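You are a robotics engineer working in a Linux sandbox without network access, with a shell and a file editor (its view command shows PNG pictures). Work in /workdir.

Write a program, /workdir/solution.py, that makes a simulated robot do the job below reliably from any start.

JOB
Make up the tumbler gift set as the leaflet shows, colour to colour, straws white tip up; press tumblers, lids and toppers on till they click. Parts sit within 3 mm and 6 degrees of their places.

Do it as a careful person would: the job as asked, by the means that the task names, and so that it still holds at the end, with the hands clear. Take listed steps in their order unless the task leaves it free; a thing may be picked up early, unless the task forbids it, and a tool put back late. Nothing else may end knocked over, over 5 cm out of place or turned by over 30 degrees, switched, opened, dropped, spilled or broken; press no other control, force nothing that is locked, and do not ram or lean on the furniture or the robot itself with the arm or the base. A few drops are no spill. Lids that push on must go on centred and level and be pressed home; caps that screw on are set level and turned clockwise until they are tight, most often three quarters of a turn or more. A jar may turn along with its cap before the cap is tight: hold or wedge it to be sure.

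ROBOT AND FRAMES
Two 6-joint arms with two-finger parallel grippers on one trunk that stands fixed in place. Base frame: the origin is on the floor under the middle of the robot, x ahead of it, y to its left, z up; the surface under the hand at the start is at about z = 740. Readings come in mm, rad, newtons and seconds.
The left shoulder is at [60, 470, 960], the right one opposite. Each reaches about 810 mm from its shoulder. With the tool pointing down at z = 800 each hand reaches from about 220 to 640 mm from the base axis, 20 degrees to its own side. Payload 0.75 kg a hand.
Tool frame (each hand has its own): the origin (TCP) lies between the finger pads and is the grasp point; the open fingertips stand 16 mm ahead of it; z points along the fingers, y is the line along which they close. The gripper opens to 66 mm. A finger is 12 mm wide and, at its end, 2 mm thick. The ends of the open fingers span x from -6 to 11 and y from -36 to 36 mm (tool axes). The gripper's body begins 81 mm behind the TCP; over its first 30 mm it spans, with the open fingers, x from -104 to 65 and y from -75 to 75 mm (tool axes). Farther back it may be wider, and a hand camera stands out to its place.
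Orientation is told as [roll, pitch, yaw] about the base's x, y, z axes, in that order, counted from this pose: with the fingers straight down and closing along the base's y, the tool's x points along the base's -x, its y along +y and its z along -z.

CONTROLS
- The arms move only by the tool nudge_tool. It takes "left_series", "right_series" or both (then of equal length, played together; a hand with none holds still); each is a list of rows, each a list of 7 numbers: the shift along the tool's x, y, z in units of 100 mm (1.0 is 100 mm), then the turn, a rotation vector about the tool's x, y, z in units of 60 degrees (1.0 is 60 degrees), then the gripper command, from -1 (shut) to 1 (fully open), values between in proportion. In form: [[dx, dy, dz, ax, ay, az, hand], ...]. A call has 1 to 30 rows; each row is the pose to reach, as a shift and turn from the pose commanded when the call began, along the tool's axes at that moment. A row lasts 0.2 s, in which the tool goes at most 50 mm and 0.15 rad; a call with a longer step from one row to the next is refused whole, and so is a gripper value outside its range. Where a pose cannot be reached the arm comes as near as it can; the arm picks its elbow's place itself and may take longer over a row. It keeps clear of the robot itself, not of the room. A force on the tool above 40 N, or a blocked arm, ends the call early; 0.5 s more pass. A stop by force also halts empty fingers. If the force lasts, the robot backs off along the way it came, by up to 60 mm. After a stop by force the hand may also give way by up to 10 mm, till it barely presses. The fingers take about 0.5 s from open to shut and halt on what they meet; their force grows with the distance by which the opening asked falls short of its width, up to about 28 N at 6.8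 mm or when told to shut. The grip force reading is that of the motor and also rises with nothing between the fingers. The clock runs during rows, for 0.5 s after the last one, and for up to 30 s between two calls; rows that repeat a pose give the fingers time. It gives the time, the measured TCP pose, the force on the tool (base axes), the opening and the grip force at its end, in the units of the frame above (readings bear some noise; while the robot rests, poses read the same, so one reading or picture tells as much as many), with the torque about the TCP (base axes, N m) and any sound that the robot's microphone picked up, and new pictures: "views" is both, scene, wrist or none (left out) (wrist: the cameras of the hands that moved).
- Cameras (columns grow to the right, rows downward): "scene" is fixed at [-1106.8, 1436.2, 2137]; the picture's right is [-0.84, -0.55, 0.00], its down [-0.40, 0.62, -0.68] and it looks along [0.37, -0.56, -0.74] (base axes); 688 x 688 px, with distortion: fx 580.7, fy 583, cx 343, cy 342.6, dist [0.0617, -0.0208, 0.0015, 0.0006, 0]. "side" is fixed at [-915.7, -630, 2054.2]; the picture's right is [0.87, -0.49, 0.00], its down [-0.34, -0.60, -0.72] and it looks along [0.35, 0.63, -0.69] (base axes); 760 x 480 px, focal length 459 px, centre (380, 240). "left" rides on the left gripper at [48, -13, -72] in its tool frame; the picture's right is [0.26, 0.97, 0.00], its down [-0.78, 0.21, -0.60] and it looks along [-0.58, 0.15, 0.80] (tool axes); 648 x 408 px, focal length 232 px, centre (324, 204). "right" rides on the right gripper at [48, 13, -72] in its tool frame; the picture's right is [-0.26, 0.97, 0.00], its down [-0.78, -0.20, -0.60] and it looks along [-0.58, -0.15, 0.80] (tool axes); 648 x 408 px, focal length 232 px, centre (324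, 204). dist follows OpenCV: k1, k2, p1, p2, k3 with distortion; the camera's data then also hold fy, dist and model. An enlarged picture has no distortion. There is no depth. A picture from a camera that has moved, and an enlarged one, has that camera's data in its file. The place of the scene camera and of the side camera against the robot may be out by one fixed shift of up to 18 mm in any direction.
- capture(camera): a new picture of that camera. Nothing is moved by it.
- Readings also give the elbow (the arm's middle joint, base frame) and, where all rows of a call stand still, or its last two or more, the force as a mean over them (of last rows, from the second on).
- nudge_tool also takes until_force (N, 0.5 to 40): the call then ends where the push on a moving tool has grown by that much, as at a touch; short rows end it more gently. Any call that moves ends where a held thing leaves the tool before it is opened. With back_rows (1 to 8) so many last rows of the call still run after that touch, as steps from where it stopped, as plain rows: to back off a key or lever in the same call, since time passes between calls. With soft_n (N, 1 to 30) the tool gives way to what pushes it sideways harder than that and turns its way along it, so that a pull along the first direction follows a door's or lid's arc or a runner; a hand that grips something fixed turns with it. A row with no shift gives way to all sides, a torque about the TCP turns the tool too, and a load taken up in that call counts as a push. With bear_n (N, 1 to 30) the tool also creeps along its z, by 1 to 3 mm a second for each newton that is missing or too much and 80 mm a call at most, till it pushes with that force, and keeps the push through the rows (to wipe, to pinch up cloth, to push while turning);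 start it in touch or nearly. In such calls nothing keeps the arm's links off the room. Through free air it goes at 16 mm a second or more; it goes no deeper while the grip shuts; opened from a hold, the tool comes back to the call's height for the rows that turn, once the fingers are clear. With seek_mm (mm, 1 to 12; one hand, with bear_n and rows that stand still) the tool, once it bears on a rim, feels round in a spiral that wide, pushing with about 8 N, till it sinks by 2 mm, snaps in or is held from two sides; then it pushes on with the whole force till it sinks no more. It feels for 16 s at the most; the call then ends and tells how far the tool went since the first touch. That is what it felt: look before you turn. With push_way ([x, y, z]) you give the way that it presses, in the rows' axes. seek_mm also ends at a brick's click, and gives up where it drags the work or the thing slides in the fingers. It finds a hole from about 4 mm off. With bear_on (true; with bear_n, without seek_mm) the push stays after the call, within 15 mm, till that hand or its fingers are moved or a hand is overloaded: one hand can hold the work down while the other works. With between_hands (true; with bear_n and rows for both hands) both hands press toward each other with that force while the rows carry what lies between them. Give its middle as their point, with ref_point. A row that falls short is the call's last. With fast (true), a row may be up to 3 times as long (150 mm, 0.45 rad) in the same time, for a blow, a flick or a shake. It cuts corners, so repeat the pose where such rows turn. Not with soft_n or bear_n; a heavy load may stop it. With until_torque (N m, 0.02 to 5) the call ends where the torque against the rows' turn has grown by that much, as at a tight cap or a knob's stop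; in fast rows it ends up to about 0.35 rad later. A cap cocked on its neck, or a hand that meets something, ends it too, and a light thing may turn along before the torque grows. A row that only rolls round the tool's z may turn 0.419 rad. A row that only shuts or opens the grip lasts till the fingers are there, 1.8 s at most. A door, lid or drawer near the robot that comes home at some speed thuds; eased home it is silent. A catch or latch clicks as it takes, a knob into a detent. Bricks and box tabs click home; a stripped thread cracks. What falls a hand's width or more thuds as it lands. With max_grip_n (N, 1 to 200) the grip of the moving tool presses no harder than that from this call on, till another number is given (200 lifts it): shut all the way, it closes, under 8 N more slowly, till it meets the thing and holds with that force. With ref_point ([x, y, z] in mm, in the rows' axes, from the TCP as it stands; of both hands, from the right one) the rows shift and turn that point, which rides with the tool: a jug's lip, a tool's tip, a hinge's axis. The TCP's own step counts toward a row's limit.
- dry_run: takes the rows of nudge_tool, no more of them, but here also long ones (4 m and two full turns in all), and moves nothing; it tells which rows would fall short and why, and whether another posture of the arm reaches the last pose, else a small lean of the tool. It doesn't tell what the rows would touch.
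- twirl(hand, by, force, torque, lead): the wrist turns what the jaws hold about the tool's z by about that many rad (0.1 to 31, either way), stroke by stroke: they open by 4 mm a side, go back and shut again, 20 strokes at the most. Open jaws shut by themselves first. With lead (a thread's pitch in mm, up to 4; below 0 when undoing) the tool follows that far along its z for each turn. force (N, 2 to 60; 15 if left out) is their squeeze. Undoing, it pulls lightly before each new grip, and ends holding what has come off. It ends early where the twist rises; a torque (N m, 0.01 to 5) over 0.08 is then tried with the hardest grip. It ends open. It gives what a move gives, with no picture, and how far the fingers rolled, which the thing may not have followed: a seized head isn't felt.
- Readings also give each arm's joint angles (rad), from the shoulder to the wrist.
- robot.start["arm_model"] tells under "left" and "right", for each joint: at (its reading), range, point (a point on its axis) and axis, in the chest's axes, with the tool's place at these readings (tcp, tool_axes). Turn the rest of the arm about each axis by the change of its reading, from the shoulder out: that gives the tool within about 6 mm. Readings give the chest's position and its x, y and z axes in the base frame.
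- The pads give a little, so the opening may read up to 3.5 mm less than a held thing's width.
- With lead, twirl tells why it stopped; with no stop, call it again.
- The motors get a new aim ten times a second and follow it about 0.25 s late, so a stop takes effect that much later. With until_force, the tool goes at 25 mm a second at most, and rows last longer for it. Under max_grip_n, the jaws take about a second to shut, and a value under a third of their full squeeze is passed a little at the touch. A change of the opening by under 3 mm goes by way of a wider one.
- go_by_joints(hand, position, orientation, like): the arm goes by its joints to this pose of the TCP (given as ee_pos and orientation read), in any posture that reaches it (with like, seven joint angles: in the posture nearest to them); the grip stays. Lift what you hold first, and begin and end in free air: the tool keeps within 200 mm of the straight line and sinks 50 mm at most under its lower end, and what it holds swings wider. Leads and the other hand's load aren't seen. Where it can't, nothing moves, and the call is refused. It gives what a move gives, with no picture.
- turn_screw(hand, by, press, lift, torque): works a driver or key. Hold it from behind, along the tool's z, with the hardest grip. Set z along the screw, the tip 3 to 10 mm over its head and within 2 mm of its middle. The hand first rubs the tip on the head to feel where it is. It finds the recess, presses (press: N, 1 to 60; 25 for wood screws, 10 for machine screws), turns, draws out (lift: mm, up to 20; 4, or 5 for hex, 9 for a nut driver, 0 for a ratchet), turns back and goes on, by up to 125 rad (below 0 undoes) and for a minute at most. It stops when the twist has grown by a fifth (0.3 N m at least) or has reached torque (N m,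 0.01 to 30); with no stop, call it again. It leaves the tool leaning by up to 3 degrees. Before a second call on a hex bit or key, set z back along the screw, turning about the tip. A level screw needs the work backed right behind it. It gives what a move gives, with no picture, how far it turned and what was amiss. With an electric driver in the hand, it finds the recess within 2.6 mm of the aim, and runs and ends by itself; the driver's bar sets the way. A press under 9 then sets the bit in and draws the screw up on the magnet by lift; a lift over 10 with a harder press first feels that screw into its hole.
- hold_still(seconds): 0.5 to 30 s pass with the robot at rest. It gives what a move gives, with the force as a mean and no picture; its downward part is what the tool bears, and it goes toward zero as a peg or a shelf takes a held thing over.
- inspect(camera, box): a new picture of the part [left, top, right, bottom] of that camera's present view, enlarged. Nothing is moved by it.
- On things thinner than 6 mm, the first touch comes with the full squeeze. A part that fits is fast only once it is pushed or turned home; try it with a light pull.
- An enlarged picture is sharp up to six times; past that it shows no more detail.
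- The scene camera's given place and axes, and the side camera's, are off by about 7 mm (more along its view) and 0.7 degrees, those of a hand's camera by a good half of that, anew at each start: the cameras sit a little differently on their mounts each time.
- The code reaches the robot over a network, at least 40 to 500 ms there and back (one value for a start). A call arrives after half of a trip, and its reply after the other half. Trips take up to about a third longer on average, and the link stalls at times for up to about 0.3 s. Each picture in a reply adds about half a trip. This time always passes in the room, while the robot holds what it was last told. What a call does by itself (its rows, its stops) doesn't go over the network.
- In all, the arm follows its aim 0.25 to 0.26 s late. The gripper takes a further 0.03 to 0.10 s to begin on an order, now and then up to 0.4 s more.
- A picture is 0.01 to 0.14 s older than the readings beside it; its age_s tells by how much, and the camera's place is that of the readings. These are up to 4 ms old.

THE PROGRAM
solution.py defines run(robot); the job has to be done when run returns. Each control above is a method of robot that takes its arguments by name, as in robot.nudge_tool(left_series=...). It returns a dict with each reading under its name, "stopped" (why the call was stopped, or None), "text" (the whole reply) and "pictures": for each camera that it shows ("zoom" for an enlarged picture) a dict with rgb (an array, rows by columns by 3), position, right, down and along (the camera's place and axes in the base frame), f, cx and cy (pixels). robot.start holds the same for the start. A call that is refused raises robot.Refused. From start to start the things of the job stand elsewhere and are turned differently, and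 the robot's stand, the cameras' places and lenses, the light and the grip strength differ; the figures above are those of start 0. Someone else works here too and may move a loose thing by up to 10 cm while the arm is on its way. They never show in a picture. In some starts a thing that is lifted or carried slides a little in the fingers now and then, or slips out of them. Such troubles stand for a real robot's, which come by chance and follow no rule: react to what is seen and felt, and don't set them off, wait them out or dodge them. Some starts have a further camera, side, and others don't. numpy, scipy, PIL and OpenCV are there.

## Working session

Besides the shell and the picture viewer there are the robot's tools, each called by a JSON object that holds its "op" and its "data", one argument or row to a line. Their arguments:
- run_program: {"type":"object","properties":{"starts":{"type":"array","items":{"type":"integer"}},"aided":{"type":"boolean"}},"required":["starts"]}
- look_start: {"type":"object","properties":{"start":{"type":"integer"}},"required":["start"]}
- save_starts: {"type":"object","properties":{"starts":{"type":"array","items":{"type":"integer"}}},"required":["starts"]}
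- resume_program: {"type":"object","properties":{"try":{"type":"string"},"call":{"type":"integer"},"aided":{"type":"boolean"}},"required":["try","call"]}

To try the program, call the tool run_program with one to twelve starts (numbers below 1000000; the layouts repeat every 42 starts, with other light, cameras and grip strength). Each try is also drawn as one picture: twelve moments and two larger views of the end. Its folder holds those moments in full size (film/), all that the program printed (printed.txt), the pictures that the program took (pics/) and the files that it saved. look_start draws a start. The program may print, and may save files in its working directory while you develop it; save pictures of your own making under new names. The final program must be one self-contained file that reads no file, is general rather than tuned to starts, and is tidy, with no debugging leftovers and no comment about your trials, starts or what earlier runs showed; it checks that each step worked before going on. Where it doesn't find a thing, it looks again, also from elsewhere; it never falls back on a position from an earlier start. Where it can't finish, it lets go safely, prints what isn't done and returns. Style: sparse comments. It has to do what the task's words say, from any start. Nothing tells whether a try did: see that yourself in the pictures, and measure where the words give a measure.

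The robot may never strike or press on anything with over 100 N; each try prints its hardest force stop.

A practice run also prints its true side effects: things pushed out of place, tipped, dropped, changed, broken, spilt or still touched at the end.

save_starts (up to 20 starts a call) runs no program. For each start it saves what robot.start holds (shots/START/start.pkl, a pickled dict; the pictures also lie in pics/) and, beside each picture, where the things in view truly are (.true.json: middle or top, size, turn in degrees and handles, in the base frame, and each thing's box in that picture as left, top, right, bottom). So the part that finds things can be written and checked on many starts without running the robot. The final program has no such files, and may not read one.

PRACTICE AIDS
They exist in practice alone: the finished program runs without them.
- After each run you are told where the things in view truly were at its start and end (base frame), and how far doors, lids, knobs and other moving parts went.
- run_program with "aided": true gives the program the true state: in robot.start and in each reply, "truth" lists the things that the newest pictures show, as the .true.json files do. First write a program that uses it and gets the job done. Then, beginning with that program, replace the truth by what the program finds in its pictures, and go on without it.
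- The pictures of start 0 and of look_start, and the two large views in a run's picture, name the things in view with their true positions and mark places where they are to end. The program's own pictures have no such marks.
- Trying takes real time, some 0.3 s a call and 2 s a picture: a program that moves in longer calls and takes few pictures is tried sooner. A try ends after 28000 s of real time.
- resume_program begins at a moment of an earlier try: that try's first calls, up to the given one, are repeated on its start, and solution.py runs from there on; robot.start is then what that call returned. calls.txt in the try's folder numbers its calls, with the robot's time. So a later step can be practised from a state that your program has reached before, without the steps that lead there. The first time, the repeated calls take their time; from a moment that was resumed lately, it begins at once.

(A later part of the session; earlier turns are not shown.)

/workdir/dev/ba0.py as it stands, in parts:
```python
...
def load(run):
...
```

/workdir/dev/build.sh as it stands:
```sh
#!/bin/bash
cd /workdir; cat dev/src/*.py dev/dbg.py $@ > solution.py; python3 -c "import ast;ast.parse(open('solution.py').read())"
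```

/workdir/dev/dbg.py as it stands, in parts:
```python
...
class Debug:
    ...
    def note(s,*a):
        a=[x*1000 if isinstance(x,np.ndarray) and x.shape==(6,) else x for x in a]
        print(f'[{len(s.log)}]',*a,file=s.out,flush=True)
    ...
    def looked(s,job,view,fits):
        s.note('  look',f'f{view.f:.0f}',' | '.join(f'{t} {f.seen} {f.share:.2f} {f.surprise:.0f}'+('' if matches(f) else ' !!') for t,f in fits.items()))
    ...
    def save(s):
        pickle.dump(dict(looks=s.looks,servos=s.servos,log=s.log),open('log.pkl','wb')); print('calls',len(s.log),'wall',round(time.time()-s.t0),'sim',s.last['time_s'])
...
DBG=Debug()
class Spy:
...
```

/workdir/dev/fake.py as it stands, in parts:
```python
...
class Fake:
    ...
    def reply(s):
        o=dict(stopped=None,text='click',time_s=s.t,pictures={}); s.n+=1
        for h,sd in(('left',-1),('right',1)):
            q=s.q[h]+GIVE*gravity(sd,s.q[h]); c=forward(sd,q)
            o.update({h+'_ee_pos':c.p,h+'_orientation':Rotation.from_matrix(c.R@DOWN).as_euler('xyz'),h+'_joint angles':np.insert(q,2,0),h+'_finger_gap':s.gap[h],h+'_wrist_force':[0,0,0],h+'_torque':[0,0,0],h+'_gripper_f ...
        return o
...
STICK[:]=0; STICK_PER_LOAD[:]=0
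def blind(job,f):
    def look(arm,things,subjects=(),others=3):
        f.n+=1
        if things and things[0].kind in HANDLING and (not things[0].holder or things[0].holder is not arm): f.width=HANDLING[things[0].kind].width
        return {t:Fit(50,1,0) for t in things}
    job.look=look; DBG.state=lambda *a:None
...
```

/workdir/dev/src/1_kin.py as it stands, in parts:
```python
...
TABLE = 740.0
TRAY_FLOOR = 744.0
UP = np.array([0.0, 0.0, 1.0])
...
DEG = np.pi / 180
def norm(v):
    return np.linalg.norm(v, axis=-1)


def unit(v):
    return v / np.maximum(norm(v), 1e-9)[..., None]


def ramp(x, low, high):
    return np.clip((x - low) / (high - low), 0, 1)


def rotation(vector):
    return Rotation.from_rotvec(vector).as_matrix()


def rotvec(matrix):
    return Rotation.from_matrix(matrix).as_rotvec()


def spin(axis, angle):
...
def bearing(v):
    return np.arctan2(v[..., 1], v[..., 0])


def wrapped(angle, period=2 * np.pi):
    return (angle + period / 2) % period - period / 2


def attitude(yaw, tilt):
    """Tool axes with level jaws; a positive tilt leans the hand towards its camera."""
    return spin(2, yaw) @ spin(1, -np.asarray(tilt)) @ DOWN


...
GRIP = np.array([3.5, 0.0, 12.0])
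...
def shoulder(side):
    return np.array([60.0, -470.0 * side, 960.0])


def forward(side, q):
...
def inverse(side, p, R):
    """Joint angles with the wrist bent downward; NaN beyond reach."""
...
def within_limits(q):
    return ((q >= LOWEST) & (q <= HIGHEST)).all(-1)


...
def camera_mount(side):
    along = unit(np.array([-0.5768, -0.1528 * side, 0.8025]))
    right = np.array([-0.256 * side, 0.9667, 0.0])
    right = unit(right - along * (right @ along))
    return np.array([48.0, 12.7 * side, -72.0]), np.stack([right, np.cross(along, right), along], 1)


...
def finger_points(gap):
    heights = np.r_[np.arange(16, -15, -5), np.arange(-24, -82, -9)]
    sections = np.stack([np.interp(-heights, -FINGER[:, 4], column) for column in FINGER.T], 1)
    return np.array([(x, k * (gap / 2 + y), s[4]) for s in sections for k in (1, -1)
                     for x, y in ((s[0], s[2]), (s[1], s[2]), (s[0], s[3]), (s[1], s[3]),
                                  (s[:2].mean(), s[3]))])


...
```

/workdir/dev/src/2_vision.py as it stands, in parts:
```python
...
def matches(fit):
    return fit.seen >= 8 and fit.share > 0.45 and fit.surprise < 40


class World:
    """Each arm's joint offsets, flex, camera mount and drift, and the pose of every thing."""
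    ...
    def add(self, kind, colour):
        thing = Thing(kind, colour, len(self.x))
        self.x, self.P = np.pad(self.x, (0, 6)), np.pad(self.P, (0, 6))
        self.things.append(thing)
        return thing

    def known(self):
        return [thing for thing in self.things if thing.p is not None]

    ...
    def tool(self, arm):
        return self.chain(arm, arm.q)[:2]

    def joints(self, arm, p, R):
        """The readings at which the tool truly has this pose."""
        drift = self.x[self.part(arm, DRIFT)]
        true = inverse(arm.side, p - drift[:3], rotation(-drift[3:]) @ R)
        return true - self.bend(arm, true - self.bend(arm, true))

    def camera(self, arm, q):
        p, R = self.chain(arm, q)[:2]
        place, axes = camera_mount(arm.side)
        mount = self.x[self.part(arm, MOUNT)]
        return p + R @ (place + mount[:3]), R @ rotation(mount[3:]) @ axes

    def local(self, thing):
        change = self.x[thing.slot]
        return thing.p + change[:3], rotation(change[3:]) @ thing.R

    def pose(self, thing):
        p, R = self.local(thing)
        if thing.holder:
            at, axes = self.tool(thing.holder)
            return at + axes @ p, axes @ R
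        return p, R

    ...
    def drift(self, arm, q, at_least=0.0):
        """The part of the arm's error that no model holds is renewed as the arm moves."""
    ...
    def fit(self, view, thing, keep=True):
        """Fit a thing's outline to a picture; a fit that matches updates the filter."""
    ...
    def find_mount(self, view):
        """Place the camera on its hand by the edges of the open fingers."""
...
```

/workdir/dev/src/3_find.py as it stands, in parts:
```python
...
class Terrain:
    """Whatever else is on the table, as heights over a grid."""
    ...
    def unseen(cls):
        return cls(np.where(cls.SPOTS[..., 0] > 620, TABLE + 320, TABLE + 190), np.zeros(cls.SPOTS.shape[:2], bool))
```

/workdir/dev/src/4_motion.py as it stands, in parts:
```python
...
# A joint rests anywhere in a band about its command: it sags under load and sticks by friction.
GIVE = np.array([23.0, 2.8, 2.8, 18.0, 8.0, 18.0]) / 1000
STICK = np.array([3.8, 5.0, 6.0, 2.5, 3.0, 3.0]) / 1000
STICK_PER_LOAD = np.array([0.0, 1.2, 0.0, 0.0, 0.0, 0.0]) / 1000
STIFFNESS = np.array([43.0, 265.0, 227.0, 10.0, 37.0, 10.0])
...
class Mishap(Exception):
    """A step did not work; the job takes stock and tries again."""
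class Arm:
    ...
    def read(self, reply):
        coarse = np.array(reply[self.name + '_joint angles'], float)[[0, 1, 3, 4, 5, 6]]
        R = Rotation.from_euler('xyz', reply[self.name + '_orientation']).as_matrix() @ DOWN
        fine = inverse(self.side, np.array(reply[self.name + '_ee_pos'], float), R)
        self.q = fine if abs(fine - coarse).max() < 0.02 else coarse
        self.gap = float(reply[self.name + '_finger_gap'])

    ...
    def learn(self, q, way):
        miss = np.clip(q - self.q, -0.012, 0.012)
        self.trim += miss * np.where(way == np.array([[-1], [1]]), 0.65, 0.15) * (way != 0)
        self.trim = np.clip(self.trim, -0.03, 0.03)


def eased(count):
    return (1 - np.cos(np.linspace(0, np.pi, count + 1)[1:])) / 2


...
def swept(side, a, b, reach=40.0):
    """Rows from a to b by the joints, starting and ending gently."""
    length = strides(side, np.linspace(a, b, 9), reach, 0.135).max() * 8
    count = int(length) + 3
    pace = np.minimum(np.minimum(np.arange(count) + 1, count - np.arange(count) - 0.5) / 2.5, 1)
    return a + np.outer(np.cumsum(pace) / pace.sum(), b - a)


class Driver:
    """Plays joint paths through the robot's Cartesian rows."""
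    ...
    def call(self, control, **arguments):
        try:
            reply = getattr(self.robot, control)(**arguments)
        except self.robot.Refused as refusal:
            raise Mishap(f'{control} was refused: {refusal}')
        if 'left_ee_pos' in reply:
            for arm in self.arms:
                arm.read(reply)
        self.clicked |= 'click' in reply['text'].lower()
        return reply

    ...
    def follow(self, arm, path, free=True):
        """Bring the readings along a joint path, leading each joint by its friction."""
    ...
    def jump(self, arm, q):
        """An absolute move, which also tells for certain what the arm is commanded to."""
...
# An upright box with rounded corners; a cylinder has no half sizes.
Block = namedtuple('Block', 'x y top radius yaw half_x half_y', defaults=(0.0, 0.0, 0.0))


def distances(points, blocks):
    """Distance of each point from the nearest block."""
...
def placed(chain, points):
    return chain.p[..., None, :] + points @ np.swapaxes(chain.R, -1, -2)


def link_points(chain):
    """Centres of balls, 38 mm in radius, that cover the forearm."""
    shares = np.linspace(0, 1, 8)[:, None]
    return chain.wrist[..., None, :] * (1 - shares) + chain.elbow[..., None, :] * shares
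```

View /workdir/pics/m.png

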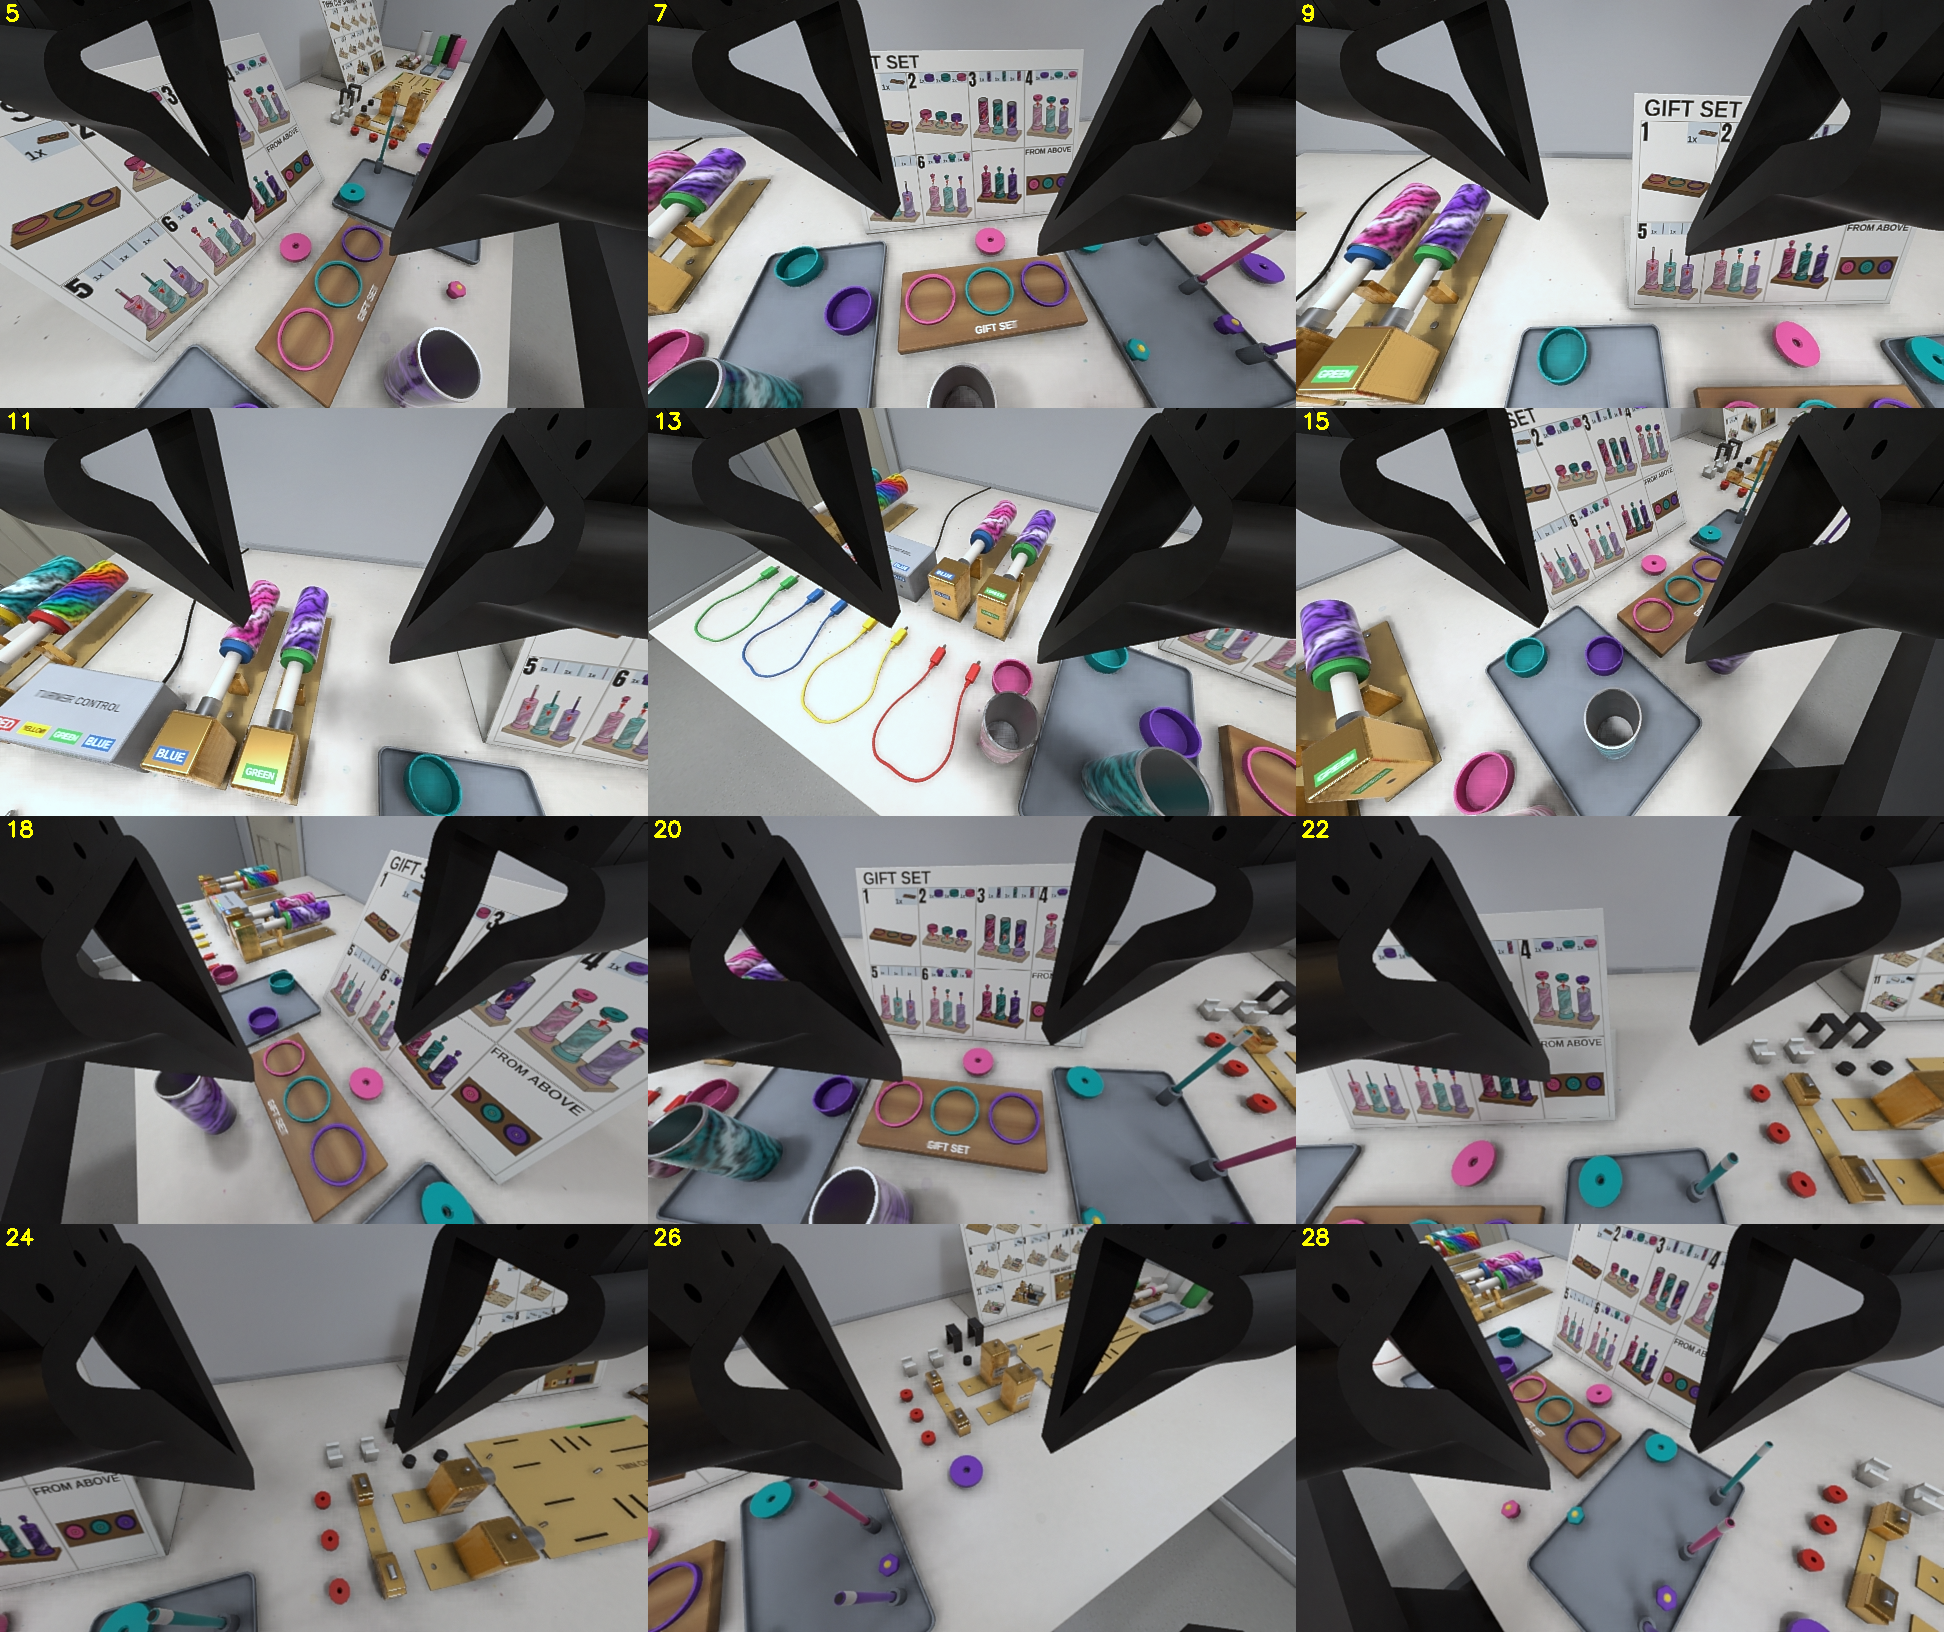

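```bash
cd /workdir/dev; cat s4.py; python3 s4.py 2>&1 | tail -30; python3 - <<'E'
import pickle
D=pickle.load(open('/workdir/runs/007_start4/log.pkl','rb'))
print(D['log'][88][2]['text']); print(D['log'][234][2]['text']); print(D['log'][30][2]['text'])
print(sum(o['wall'] for n,k,o in D['log']), len(D['log']))
E
cat ../shots/4/pics/000_scene.true.json | head -c 2500
```

```text
exec(open('/workdir/dev/lib.py').read())
np.set_printoptions(linewidth=220,formatter={'float':lambda x:f'{x:6.2f}'})
S=[]
for r in sys.argv[1:]:
    D=pickle.load(open(glob.glob(f'/workdir/runs/{r}*')[0]+'/log.pkl','rb'))
    S+=[dict(s,run=r) for s in D['servos'] if s['free'] and not (r=='007' and s['n']>228)]
def rows(s):
    q=s['q']; g=gravity(s['side'],q,s['payload'])
    steps=np.diff(np.vstack([s['before'],s['path']]),axis=0)
    way=np.array([next((w for w in s['way'][::-1,j] if w),0) for j in range(6)])
    ext=s['cmd'][-1].copy()
    for j in range(6):
        k=np.nonzero(s['way'][:,j])[0]
        if len(k): ext[j]=s['cmd'][k[-1],j]
    c=forward(s['side'],q); J=np.vstack([levers(s['side'],c,c.p).T,c.axes.T])
    return 1000*(ext-q),way,g,J,abs(steps.sum(0))*1000
for side,run in sorted({(s['side'],s['run']) for s in S}):
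    R=[rows(s) for s in S if s['side']==side and s['run']==run]; R=[r for r in R if (r[1]!=0).all() and r[4].min()>.3]
    A=[];b=[];W=[]
    for u,way,g,J,mv in R:
        X=np.zeros((6,6,4))
        for j in range(6): X[j,j]=[way[j],way[j]*abs(g[j]),g[j],1]
        Ji=np.linalg.inv(J); C=Ji@np.diag([.5]*3+[.003]*3)**2@Ji.T*1e6+np.eye(6)*1.0**2
        L=np.linalg.cholesky(np.linalg.inv(C)).T; A.append(L@X.reshape(6,-1)); b.append(L@u); W.append((X.reshape(6,-1),u,J))
    A=np.vstack(A); b=np.concatenate(b); prior=np.array([[3.8,0,0,0],[5,1.2,-2.8,0],[6,0,-2.8,0],[2.5,0,-18,0],[3,0,-8,0],[3,0,-18,0]]).ravel(); sd=np.tile([3,1,3,3.],6)
    x=np.linalg.solve(A.T@A+np.diag(1/sd**2),A.T@b+prior/sd**2)
    print(run,side,len(R)); print(x.reshape(6,4)); res=np.array([J@(u-X@x)/1000 for X,u,J in W])*[1,1,1,1000,1000,1000]
    print('cart sd',res.std(0),'joint sd',np.array([u-X@x for X,u,J in W]).std(0))
time_s: 162.8
left_ee_pos: [476.9, -4.6, 893.0]
left_orientation: [0.004, -0.389, -0.875]
left_wrist_force: [13.1, -13.8, 1.9]
left_torque: [0.07, 0.21, 0.0]
left_finger_gap: 52.9
left_gripper_force: 33.0
left_joint angles: [0.848, 0.817, 0.0, 0.901, 0.007, 1.035, -0.03]
left_elbow: [233.1, 276.3, 1124.1]
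right_ee_pos: [356.8, -486.9, 1061.5]
right_orientation: [0.016, -0.037, -0.017]
right_wrist_force: [0.9, -0.3, -0.1]
right_torque: [0.0, -0.01, -0.05]
right_finger_gap: 66.0
right_gripper_force: 0.0
right_joint angles: [-0.07, -0.229, 0.0, 1.815, 0.017, 1.52, -0.054]
right_elbow: [50.8, -468.3, 1266.9]
left joints allow a turn about the tool's z of: [2.967, -2.967]
chest position: [-0.1, 0.1, 960.1]
chest axes: [[1.0, 0.0, 0.0001], [0.0, 1.0, 0.0], [-0.0001, 0.0, 1.0]]
heard: snap
time_s: 418.9
left_ee_pos: [356.0, 489.1, 1064.4]
left_orientation: [0.005, -0.026, 0.0]
left_wrist_force: [-0.6, -0.3, -0.1]
left_torque: [-0.02, 0.02, 0.03]
left_finger_gap: 64.9
left_gripper_force: 0.1
left_joint angles: [-0.061, -0.223, 0.0, 1.799, -0.003, 1.539, -0.061]
left_elbow: [49.3, 468.4, 1267.9]
right_ee_pos: [474.6, -2.2, 962.6]
right_orientation: [0.021, -0.665, 0.838]
right_wrist_force: [-5.2, -6.1, -1.2]
right_torque: [0.05, -0.15, 0.02]
right_finger_gap: 0.1
right_gripper_force: 26.0
right_joint angles: [0.84, 0.555, 0.0, 1.229, 0.031, 0.693, -0.024]
right_elbow: [199.6, -315.1, 1183.6]
right joints allow a turn about the tool's z of: [2.967, -2.967]
chest position: [0.0, 0.1, 960.1]
chest axes: [[1.0, 0.0, 0.0], [0.0, 1.0, 0.0], [0.0, 0.0, 1.0]]
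heard: thud
stopped in row 5 (right hand): the held thing left the tool; the commanded pose is now the measured one
2.11 times; it has an f, cx and cy of its own
538.0212342739105 235
{"time_s": 0.0, "things": [{"name": "gift stand", "centre": [475.0, 0.0, 755.0], "size": [260.0, 110.0, 30.0], "yaw": -90.0, "tilt": 0, "foot_top_z": [740.0, 770.0], "box": [434, 330, 525, 412]}, {"name": "pink boot", "centre": [455.0, 411.0, 753.0], "size": [60.0, 60.0, 26.0], "yaw": -6.0, "tilt": 0, "foot_top_z": [740.0, 766.0], "box": [514, 280, 539, 298]}, {"name": "pink straw", "centre": [447.0, -319.0, 826.0], "size": [8.0, 8.0, 165.0], "yaw": -86.0, "tilt": 0, "foot_top_z": [744.0, 909.0], "box": [404, 378, 414, 444]}, {"name": "teal boot", "centre": [565.0, 292.0, 757.0], "size": [60.0, 60.0, 26.0], "yaw": -97.0, "tilt": 0, "foot_top_z": [744.0, 770.0], "box": [544, 307, 574, 328]}, {"name": "teal straw", "centre": [542.0, -313.0, 826.0], "size": [8.0, 8.0, 165.0], "yaw": -86.0, "tilt": 0, "foot_top_z": [744.0, 909.0], "box": [459, 396, 474, 463]}, {"name": "purple boot", "centre": [483.0, 198.0, 757.0], "size": [60.0, 60.0, 26.0], "yaw": -120.0, "tilt": 0, "foot_top_z": [744.0, 770.0], "box": [499, 314, 527, 336]}, {"name": "purple straw", "centre": [353.0, -325.0, 826.0], "size": [8.0, 8.0, 165.0], "yaw": -86.0, "tilt": 0, "foot_top_z": [744.0, 909.0], "box": [353, 362, 360, 427]}, {"name": "pink skinny tumbler", "centre": [372.0, 394.0, 805.0], "size": [54.0, 53.0, 130.0], "yaw": -84.0, "tilt": 0, "foot_top_z": [740.0, 870.0], "box": [487, 239, 511, 292]}, {"name": "pink straw lid", "centre": [577.0, -22.0, 749.0], "size": [54.0, 54.0, 18.0], "yaw": 3.0, "tilt": 0, "foot_top_z": [740.0, 758.0], "box": [514, 378, 543, 399]}, {"name": "pink straw topper", "centre": [321.0, -96.0, 752.0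], "size": [24.0, 24.0, 25.0], "yaw": -50.0, "tilt": 0, "foot_top_z": [740.0, 765.0], "box": [390, 361, 402, 375]}, {"name": "teal skinny tumbler", "centre": [386.0, 262.0, 809.0], "size": [54.0, 53.0, 130.0], "yaw": -146.0, "tilt": 0, "foot_top_z": [744.0, 874.0], "box": [471, 257, 500, 313]}, {"name": "teal straw lid", "centre": [555.0, -197.0, 753.0], "size": [54.0, 54.0, 18.0], "yaw": 55.0, "tilt": 0, "foot_top_z": [744.0, 762.0], "box": [474, 421, 506, 447]}, {"name": "teal straw topper", "centre": [379.0, -176.0, 756.0], "size": [24.0, 24.0, 25.0], "yaw": -83.0, "tilt": 0, "foot_top_z": [744.0, 769.0], "box": [399, 387, 409, 403]}, {"name": "purple skinny tumbler", "centre": [353.0, 56.0, 805.0], "size": [54.0, 53.0, 130.0], "yaw": 139.0, "tilt": 0, "foot_top_z": [740.0, 870.0], "box": [426, 288, 455, 350]}, {"name": "purple straw lid", "centre": [461.0, -475.0
```

```bash
cd /workdir/dev; python3 s4.py 005 006 007 2>&1 | tail -60; cat > /tmp/t.py <<'E'
import pickle,numpy as np
np.set_printoptions(linewidth=200,suppress=True,precision=1)
D=pickle.load(open('/workdir/runs/007_start4/log.pkl','rb'))
for s in D['servos'][40:75]:
    print(s['n'],s['side'],s['free'],len(s['path']),'move',1000*(s['path'][-1]-s['before']),'miss',1000*(s['q']-s['path'][-1]))
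E
python3 /tmp/t.py
```

```text
Traceback (most recent call last):
  File "/workdir/dev/s4.py", line 6, in <module>
    S+=[dict(s,run=r) for s in D['servos'] if s['free'] and not (r=='007' and s['n']>228)]
                               ~^^^^^^^^^^
TypeError: list indices must be integers or slices, not str
81 -1 False 6 move [  0.9 -59.2 -39.5 -47.8  96.6  54. ] miss [-0.7 -0.8  8.7 -6.7 -2.8  6.8]
83 -1 True 11 move [  367.9   752.8 -1377.6  -282.2   547.6   743.4] miss [-0.7 -2.7 -0.7 -1.9  6.   1.1]
85 -1 True 5 move [  1.3  -4.9  70.3   1.3 -77.   -4.2] miss [-1.1  1.8 -0.3 -6.  -6.1  0.6]
87 -1 True 3 move [  0.4  -0.8  19.1   7.7 -14.6  -2.3] miss [ 0.  -0.6  3.4 -3.2 -4.3  2.5]
89 -1 False 11 move [ -0.   17.4  57.6   3.8 -73.5  -3.8] miss [ 0.6 -1.8 -3.9 -1.5 -0.8  5.6]
95 -1 True 9 move [   0.   -22.7 -125.1   -0.7  147.8    1.6] miss [-0.2  2.   4.6  0.5 -6.6 -1.1]
98 -1 True 19 move [ -908.  -1013.1  1007.1    -8.6   364.1   -36.1] miss [-0.1 -3.4 -4.2 -0.1  1.1 -1.3]
99 1 True 21 move [ 1136.4  1085.4 -1114.4    -9.5  -145.2    90.5] miss [ 2.4  1.8 -4.  -3.1  3.1  2.3]
101 1 True 5 move [  0.2  -2.6  90.9   6.2 -92.2   1.3] miss [-0.   2.3  5.5 -1.5 -3.3 -0. ]
102 1 True 7 move [  0.   15.7  57.4   1.5 -77.7   0.1] miss [ -0.3   1.9 -10.8   4.3   3.3  -1.2]
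104 1 True 2 move [ 2.1  1.6  5.3 -6.2 -1.4  2.7] miss [-1.7 -1.7  1.7 -2.7  2.8 -1.1]
105 1 True 2 move [ 1.7  1.7 -1.7  2.7 -2.8  1.1] miss [ 0.8  4.5 -7.7 -2.  -2.1  3. ]
107 1 False 6 move [ -0.6 -10.6 -74.3   2.   90.2  -2.9] miss [0.4 1.8 1.  1.7 1.8 1.5]
109 1 True 20 move [-327.6 -195.7  199.8    4.5   -9.2   21.9] miss [-1.2  8.7 -8.1  5.7  2.4 -5.1]
111 1 True 5 move [  0.3  21.    9.  -14.5 -19.8   6.7] miss [-0.2 -9.6  9.8  2.5  0.3 -2.4]
113 1 True 4 move [  0.8  11.5   8.3  -3.6 -20.3   2.6] miss [ 0.4 -3.4  2.5 -3.1 -0.1  0.5]
115 1 False 12 move [ -0.4  23.1  54.4   2.9 -76.5  -0. ] miss [ -1.4 -31.  -23.1  -1.4  -6.1   0.4]
121 1 True 9 move [   0.   -20.4 -130.5    0.4  151.    -1.5] miss [-0.3 -0.1  7.5 -0.2 -4.4  1.5]
124 1 True 14 move [-168.4  -47.6  685.2 -438.8 -882.2  709.2] miss [ 2.2 -1.6 -6.2  1.8  4.4  1.5]
126 1 True 6 move [  1.5  47.3  16.8 -57.6 -53.4  62.2] miss [  1.6  -1.4   2.4   9.7  -6.8 -10.8]
127 1 True 4 move [ -1.6  30.   -4.  -40.6 -16.7  44.5] miss [-0.3  1.2  0.5  6.7 -3.4 -8. ]
130 1 False 6 move [  0.8 -59.9  -0.5  62.6  55.6 -65.9] miss [ 0.5  5.3 -0.  -1.9 -2.3  1.1]
132 1 True 14 move [ 258.8  -29.4 -501.2  498.3  434.5 -833.7] miss [ 0.7 -0.5  0.4 -8.   5.6  5.4]
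134 1 True 5 move [ -1.8  14.2  31.4   7.7 -49.5  -4.6] miss [ 0.2  3.6 -7.2 -6.8  2.5  3.4]
136 1 True 3 move [  0.2   3.1  15.6   7.6 -18.1  -4.2] miss [-0.2 -2.   3.5 -4.   3.9  5.6]
137 1 True 2 move [ 0.2  2.  -3.5  4.  -3.9 -5.6] miss [-0.7  1.4 -1.5  3.9 -4.3 -2.4]
138 1 True 2 move [ 0.7 -1.4  1.5 -3.9  4.3  2.4] miss [ 0.2  2.4  4.9 -1.2 -2.9  3.8]
139 1 True 2 move [-0.2 -2.4 -4.9  1.2  2.9 -3.8] miss [-0.1  1.2  2.8 -5.9  1.4  4.4]
140 1 True 2 move [ 0.1 -1.2 -2.8  5.9 -1.4 -4.4] miss [-0.3  0.9 -4.7  8.5 -0.5 -6.1]
142 1 False 7 move [  0.3  10.2  25.8  -7.6 -31.7   4.8] miss [-0.7 -4.9  2.   1.6 -3.5 -2.6]
148 1 True 7 move [  0.  -26.9 -67.5  -2.1  94.4   3.1] miss [-0.4 -0.4  4.8 -4.9  2.4  6.8]
151 1 True 26 move [ -923.2  -251.6   892.9   207.2  -195.  -1090.7] miss [ 1.2 -4.1  1.6  4.6 -1.4 -4.9]
153 1 True 6 move [ -1.8  63.3  15.7  17.3 -71.4 -24.6] miss [-2.4 -0.9  1.3 -1.4  3.9  2.9]
154 1 True 4 move [  2.4  34.7  -0.1  14.3 -37.7 -18.5] miss [-1.6 -0.9  0.9 -2.7 -6.3 -0.1]
156 1 True 2 move [ 1.   2.1 -0.5  3.5  5.3 -1.4] miss [-0.3  1.1 -0.9  1.  -0.3 -2. ]
```

```bash
cd /workdir/dev; cp src/5_job.py old5.py; python3 - <<'E'
import re
p='src/4_motion.py'; s=open(p).read()
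s=s.replace("GIVE = np.array([23.0, 2.8, 2.8, 18.0, 8.0, 18.0]) / 1000\nSTICK = np.array([3.8, 5.0, 6.0, 2.5, 3.0, 3.0]) / 1000\nSTICK_PER_LOAD = np.array([0.0, 1.2, 0.0, 0.0, 0.0, 0.0]) / 1000",
"GIVE = np.array([23.0, 3.0, 2.5, 16.0, 7.5, 18.0]) / 1000\nSTICK = np.array([4.7, 4.3, 6.0, 1.7, 3.3, 3.6]) / 1000\nSTICK_PER_LOAD = np.array([0.0, 1.3, 0.0, 0.0, 0.0, 0.0]) / 1000")
s=s.replace("""        miss = np.clip(q - self.q, -0.012, 0.012)
        self.trim += miss * np.where(way == np.array([[-1], [1]]), 0.65, 0.15) * (way != 0)
""","""        miss = np.clip(q - self.q, -0.006, 0.006)
        self.trim += miss * np.where(way == np.array([[-1], [1]]), 0.2, 0.03) * (way != 0)
""")
s=s.replace("self.clicked |= 'click' in reply['text'].lower()","self.clicked |= 'snap' in reply['text'] or 'click' in reply['text']")
open(p,'w').write(s)
E
cat > src/5_pilot.py <<'E'


def strain(q):
    """How ill a posture suits fine work; inf where the arm cannot take it."""
    cost = (4 * ramp(q[..., 2], 0.8, 0.42) ** 2 + 4 * ramp(q[..., 4], 0.6, 0.24) ** 2
            + 0.5 * q[..., 3] ** 2 + 0.35 * q[..., 5] ** 2)
    return np.where(within_limits(q) & (q[..., 2] > 0.42), cost, np.inf)


YAWS = np.arange(-180, 180, 10) * DEG
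CRUISE = 1040.0


class Pilot:
    """Moves the hands about the bench without touching anything, and looks with their cameras."""

    def __init__(self, robot):
        self.robot = robot
        self.driver = Driver(robot)
        self.arms = self.driver.arms
        self.world = World(self.arms)
        self.terrain = Terrain.unseen()
        self.parked = set()

    def other(self, arm):
        return self.arms[arm is self.arms[0]]

    def held(self, arm):
        return next((thing for thing in self.world.things if thing.holder is arm), None)

    def blocks(self, ignore=()):
        found = []
        for thing in self.world.known():
            if thing.holder or thing in ignore:
                continue
            p, R = self.world.pose(thing)
            if thing.kind == 'stand':
                found.append(Block(*p[:2], p[2] + 22, 0, bearing(R[:, 0]), 130, 61))
                found += [Block(*(p + R[:, 0] * ring.x)[:2], p[2] + ring.top, ring.radius) for ring in thing.pieces]
            else:
                lean = R[:, 2] * thing.height / 2
                top = p[2] + max(2 * lean[2], 0) + thing.radius * norm(R[:2, 2])
                found.append(Block(*(p + lean)[:2], top, thing.radius, bearing(lean), norm(lean[:2])))
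        return found

    def hull(self, arm):
        """Points on the hand and on what it holds, in tool axes."""
        points, thing = [finger_points(arm.gap), finger_points(max(arm.gap, arm.jaws)), arm.body], self.held(arm)
        if thing:
            p, R = self.world.local(thing)
            ring = spin(2, np.arange(12) * np.pi / 6)[..., 0] * thing.radius
            points += [p + (ring + z * UP) @ R.T for z in np.linspace(0, thing.height, int(thing.height / 20) + 2)]
        return np.unique(np.vstack(points), axis=0)

    def from_arm(self, arm, points):
        """Distance of points from an arm as it stands."""
        chain = self.world.chain(arm, arm.q)
        hand, links = (cKDTree(part).query(points, distance_upper_bound=150)[0]
                       for part in (placed(chain, self.hull(arm)), link_points(chain)))
        return np.minimum(hand - 6, links - LINK_RADIUS)

    def clearance(self, points, ignore=()):
        return np.minimum(distances(points, self.blocks(ignore)), points[..., 2] - TRAY_FLOOR)

    def path_room(self, arm, path):
        chain = self.world.chain(arm, path)
        room = 60
        for points, radius in ((placed(chain, self.hull(arm)), 0), (link_points(chain), LINK_RADIUS)):
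            nearest = np.min([self.clearance(points), self.terrain.clearance(points),
                              self.from_arm(self.other(arm), points)], 0)
            room = np.minimum(room, nearest.min(-1) - radius)
        return room

    def grip_pose(self, arm):
        p, R = self.world.tool(arm)
        return p + R @ GRIP, R

    def reading_for(self, arm, point, R):
        q = self.world.joints(arm, point - R @ GRIP, R)
        if not np.isfinite(q).all():
            raise Mishap(f'the {arm.name} hand cannot reach there')
        return q

    def line(self, arm, points, R, step=10.0, free=True):
        """Move the grasp point along straight lines through the given points."""
        start, axes = self.grip_pose(arm)
        path = []
        for point in np.reshape(points, (-1, 3)):
            turn = rotvec(R @ axes.T)
            shares = eased(int(max(1.5 * norm(point - start) / step, 1.5 * norm(turn) / 0.06)) + 2)
            path.append(self.reading_for(arm, start + np.outer(shares, point - start),
                                         rotation(np.outer(shares, turn)) @ axes))
            start, axes = point, R
        self.parked.discard(arm)
        self.driver.follow(arm, np.vstack(path), free)

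    def raised(self, arm, q, height, pull=0):
        """The pose q at least so high, and drawn in towards the shoulder by `pull` or as far as need be."""
        chain = forward(arm.side, q)
        inward = unit((shoulder(arm.side) - chain.p) * [1, 1, 0])
        points = chain.p + UP * max(height - chain.p[2], 0) + np.outer(pull + np.arange(0, 200, 10), inward)
        options = inverse(arm.side, points, chain.R)
        options = options[within_limits(options) & (options[:, 2] > 0.4)]
        return options[0] if len(options) and (pull or height > chain.p[2]) else q

    def regain(self, arm, rise=5):
        """After a stop, the arm's command is known again only by an absolute move."""
        if not arm.in_step:
            self.driver.jump(arm, self.raised(arm, arm.q, forward(arm.side, arm.q).p[2] + rise))

    def travel(self, arm, q):
        """Go to the readings q by the shortest way that keeps clear of everything."""
        self.parked.discard(arm)
        self.regain(arm)
        ends = self.path_room(arm, np.array([arm.q, q]))
        low = forward(arm.side, np.array([arm.q, q])).p[:, 2].min() - 1
        best = -np.inf, None
        detours = itertools.product(np.arange(0, max(1200 - low, 60), 30), (0, 80, 160))
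        for lift, pull in sorted(detours, key=sum):
            stops = [arm.q, self.raised(arm, arm.q, low + lift), self.raised(arm, arm.q, low + lift, pull),
                     self.raised(arm, q, low + lift, pull), self.raised(arm, q, low + lift), q]
            legs = [(a, b) for a, b in zip(stops, stops[1:]) if abs(a - b).max() > 0]
            dense = np.vstack([swept(arm.side, a, b, 20.0) for a, b in legs])
            points = forward(arm.side, dense).p
            wanted = np.minimum(24, np.min([end - 3 + 0.12 * norm((points - at)[:, :2])
                                            for end, at in zip(ends, points[[0, -1]])], 0))
            spare = (self.path_room(arm, dense) - wanted).min()
            if spare > best[0] + 1:
                best = spare, legs
            if spare >= -1:
                break
        DBG.note(f'  travel {arm.name} lift {lift:.0f} pull {pull} spare {best[0]:.0f} ends', ends)  #D
        if best[0] < -18:
            raise Mishap(f'there is no clear way for the {arm.name} arm')
        self.driver.follow(arm, np.vstack([swept(arm.side, a, b) for a, b in best[1]]))

    def park(self, arm):
        if arm not in self.parked:
            self.travel(arm, self.reading_for(arm, np.array([330, -500.0 * arm.side, CRUISE]), attitude(0, 0)))
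            self.parked.add(arm)

    def vantages(self, arm, point, wish, ignore=()):
        """Cost and readings of the best pose for seeing a point.

        `wish` rates the line of sight: its heading, slope, length and angle from the fingers.
        """
        yaw, tilt, gaze, reach = (a.ravel() for a in np.meshgrid(
            YAWS, np.arange(-10, 61, 10) * DEG, np.array([10, 17, 24, 31, 40]) * DEG,
            [170, 220, 280, 340, 400, 480, 580]))
        R = attitude(yaw, tilt)
        ray = (R @ unit(np.c_[-np.sin(gaze), 0 * gaze - 0.13 * arm.side, np.cos(gaze)])[..., None])[..., 0]
        q = self.world.joints(arm, point - reach[:, None] * ray - R @ camera_mount(arm.side)[0], R)
        cost = wish(bearing(ray), -np.arcsin(ray[:, 2]), reach, gaze) + 0.4 * strain(q)
        order = np.argsort(cost)[:min(np.isfinite(cost).sum(), 600)]
        shares = np.linspace(0.15, 0.9, 16)
        best = np.inf, None
        for chunk in (order[k:k + 40] for k in range(0, len(order), 40)):
            if cost[chunk[0]] > best[0]:
                break
            sight = point - ((1 - shares)[:, None] * (reach[:, None] * ray)[chunk, None])
            hiding = np.minimum(distances(sight, self.blocks(ignore)), self.from_arm(self.other(arm), sight))
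            room = self.path_room(arm, q[chunk])
            total = cost[chunk] + 6 * ramp((hiding / shares).min(1), 25, -10) + 3 * ramp(room, 50, 25)
            total[room < 25] = np.inf
            best = min(best, (total.min(), q[chunk[total.argmin()]]), key=lambda option: option[0])
        return best

    def picture(self, arm, subjects=()):
        """A picture from the arm's camera, enlarged about the given points."""
        world = self.world
        for each in self.arms:
            world.drift(each, each.q)
        p, R = world.camera(arm, arm.q)
        whole = self.robot.start['pictures'][arm.name]
        size = np.array(whole['rgb'].shape[1::-1])
        d = (np.reshape(subjects, (-1, 3)) - p) @ R
        if len(d) and d[:, 2].min() > 20:
            uv = np.clip([whole['cx'], whole['cy']] + whole['f'] * d[:, :2] / d[:, 2:], 0, size)
            share = max(((np.ptp(uv, axis=0) + 24) / size).max(), whole['f'] / d[:, 2].mean() / 4, 0.2)
            if share < 0.85:
                half = share * size / 2
                middle = np.clip((uv.min(0) + uv.max(0)) / 2, half, size - half)
                box = np.r_[middle - half, middle + half].round().astype(int).tolist()
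                return world.view(arm, self.driver.call('inspect', camera=arm.name, box=box)['pictures']['zoom'])
        return world.view(arm, self.driver.call('capture', camera=arm.name)['pictures'][arm.name])

    def look(self, arm, things, subjects=(), others=3):
        """Fit the given things, and a few of their neighbours, to a new picture."""
        world = self.world
        view = self.picture(arm, subjects)
        DBG.look(self, view, things)  #D
        fits = {thing: world.fit(view, thing) for thing in things}
        near = [thing for thing in world.known() if thing not in fits and thing.kind in ('stand', 'boot', 'lid', 'tumbler')
                and not thing.holder and norm(world.pose(thing)[0] - view.p) < 400]
        for thing in sorted(near, key=lambda thing: norm(world.pose(thing)[0] - view.p)):
            others -= others > 0 and matches(world.fit(view, thing))
        DBG.looked(self, view, fits)  #D
        return fits
E
rm src/5_job.py
python3 - <<'E'
p='/workdir/dev/src/4_motion.py'; s=open(p).read()
s=s.replace('''def link_points(chain):
    """Centres of balls, 38 mm in radius, that cover the forearm."""''','''def link_points(chain):
    """Centres of balls that cover the forearm."""''').replace("defaults=(0.0, 0.0, 0.0))\n","defaults=(0.0, 0.0, 0.0))\nLINK_RADIUS = 38.0\n")
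open(p,'w').write(s)
E
cat > m2.py <<'E'
def overhead(heading, want=65, far=370):
    return lambda h, slope, reach, gaze: ((wrapped(h - heading) / 0.35) ** 2 + ((slope / DEG - want) / 9) ** 2
                                          + ((reach - far) / 60) ** 2 + ((gaze / DEG - 17) / 6) ** 2)
def run(robot):
    import traceback
    job=Pilot(Spy(robot)); world=job.world
    try:
        for arm in job.arms:
            world.find_mount(world.view(arm, robot.start['pictures'][arm.name]))
            job.driver.jump(arm, job.raised(arm, arm.q, CRUISE))
        for arm in job.arms:
            job.park(job.other(arm))
            for x,off,want,far,k in ((620,30,65,370,.6),(390,0,65,370,.6),(400,130,50,420,0),(390,260,65,370,.6),(620,270,65,370,.6),(560,330,50,450,0),(620,510,65,370,.6),(390,510,65,370,.6),(400,400,50,420,-1)):
                point=np.array([x,70-arm.side*off,TABLE])
                hd=k*bearing(point-shoulder(arm.side)) if k>=0 else 0.6*arm.side
                cost,q=job.vantages(arm,point,overhead(hd,want,far))
                DBG.note(arm.name,x,off,cost)
                job.travel(arm,q); v=job.picture(arm); DBG.look(job,v,[])
    except Exception: traceback.print_exc(); DBG.note(traceback.format_exc())
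    finally: DBG.save()
E
cat > fk2.py <<'E'
import os,sys; os.environ["OFFLINE"]="1"
src=open('/workdir/dev/fake.py').read().split('def blind')[0]; exec(src)
Fake.capture=lambda s,camera: dict(s.reply(),pictures={camera:s.start['pictures'][camera]})
exec(open('/workdir/dev/m2.py').read())
DBG.save=lambda:print(time.time()-DBG.t0)
f=Fake(int(sys.argv[1])); run(f); print(f.t,f.n)
E
python3 fk2.py 2
```

```text
[1]    TEXT None ['click']
[2]    TEXT None ['click']
[2]   travel right lift 0 pull 0 spare 36 ends [60. 60.]
[3]    TEXT None ['click']
[3] left 620 30 0.39524799097765384
[3]   travel left lift 0 pull 0 spare 36 ends [60. 60.]
[4]    TEXT None ['click']
[5]    TEXT None ['click']
[5] left 390 0 0.392398622120951
[5]   travel left lift 0 pull 0 spare 36 ends [60. 60.]
[6]    TEXT None ['click']
[7]    TEXT None ['click']
[7] left 400 130 0.39731949126174293
[7]   travel left lift 0 pull 0 spare 36 ends [60. 60.]
[8]    TEXT None ['click']
[9]    TEXT None ['click']
[9] left 390 260 0.355755053808861
[9]   travel left lift 0 pull 0 spare 36 ends [60. 60.]
[10]    TEXT None ['click']
[11]    TEXT None ['click']
[11] left 620 270 0.39265526078908597
[11]   travel left lift 0 pull 0 spare 36 ends [60. 60.]
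[12]    TEXT None ['click']
[13]    TEXT None ['click']
[13] left 560 330 0.3349628288196382
[13]   travel left lift 0 pull 0 spare 36 ends [60. 60.]
[14]    TEXT None ['click']
[15]    TEXT None ['click']
[15] left 620 510 0.3831143111298384
[15]   travel left lift 0 pull 0 spare 36 ends [60. 60.]
[16]    TEXT None ['click']
[17]    TEXT None ['click']
[17] left 390 510 0.43847030260862524
[17]   travel left lift 0 pull 0 spare 36 ends [60. 60.]
[18]    TEXT None ['click']
[19]    TEXT None ['click']
[19] left 400 400 0.6312871370137458
[19]   travel left lift 0 pull 0 spare 33 ends [60.  56.8]
[20]    TEXT None ['click']
[21]    TEXT None ['click']
[21]   travel left lift 0 pull 0 spare 34 ends [56.8 60. ]
[22]    TEXT None ['click']
[22] right 620 30 2.236895940871096
[22]   travel right lift 0 pull 0 spare 33 ends [60.  56.8]
[23]    TEXT None ['click']
[24]    TEXT None ['click']
[24] right 390 0 0.36971060622022867
[24]   travel right lift 0 pull 0 spare 34 ends [56.9 60. ]
[25]    TEXT None ['click']
[26]    TEXT None ['click']
[26] right 400 130 0.42642718417832004
[26]   travel right lift 0 pull 0 spare 36 ends [60. 60.]
[27]    TEXT None ['click']
[28]    TEXT None ['click']
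[28] right 390 260 0.35902540667328736
[28]   travel right lift 0 pull 0 spare 36 ends [60. 60.]
[29]    TEXT None ['click']
[30]    TEXT None ['click']
[30] right 620 270 0.36060982725376167
[30]   travel right lift 0 pull 0 spare 36 ends [60. 60.]
[31]    TEXT None ['click']
[32]    TEXT None ['click']
[32] right 560 330 0.3976054855830752
[32]   travel right lift 0 pull 0 spare 36 ends [60. 60.]
[33]    TEXT None ['click']
[34]    TEXT None ['click']
[34] right 620 510 0.38265791064867766
[34]   travel right lift 0 pull 0 spare 36 ends [60. 60.]
[35]    TEXT None ['click']
[36]    TEXT None ['click']
[36] right 390 510 0.36866756036589804
[36]   travel right lift 0 pull 0 spare 36 ends [60. 60.]
[37]    TEXT None ['click']
[38]    TEXT None ['click']
[38] right 400 400 0.34858997890914384
[38]   travel right lift 0 pull 0 spare 33 ends [60.  56.8]
[39]    TEXT None ['click']
[40]    TEXT None ['click']
3.6424362659454346
53.39999999999999 40
```

```bash
cd /workdir; dev/build.sh dev/m2.py
```

```text
(no output)
```

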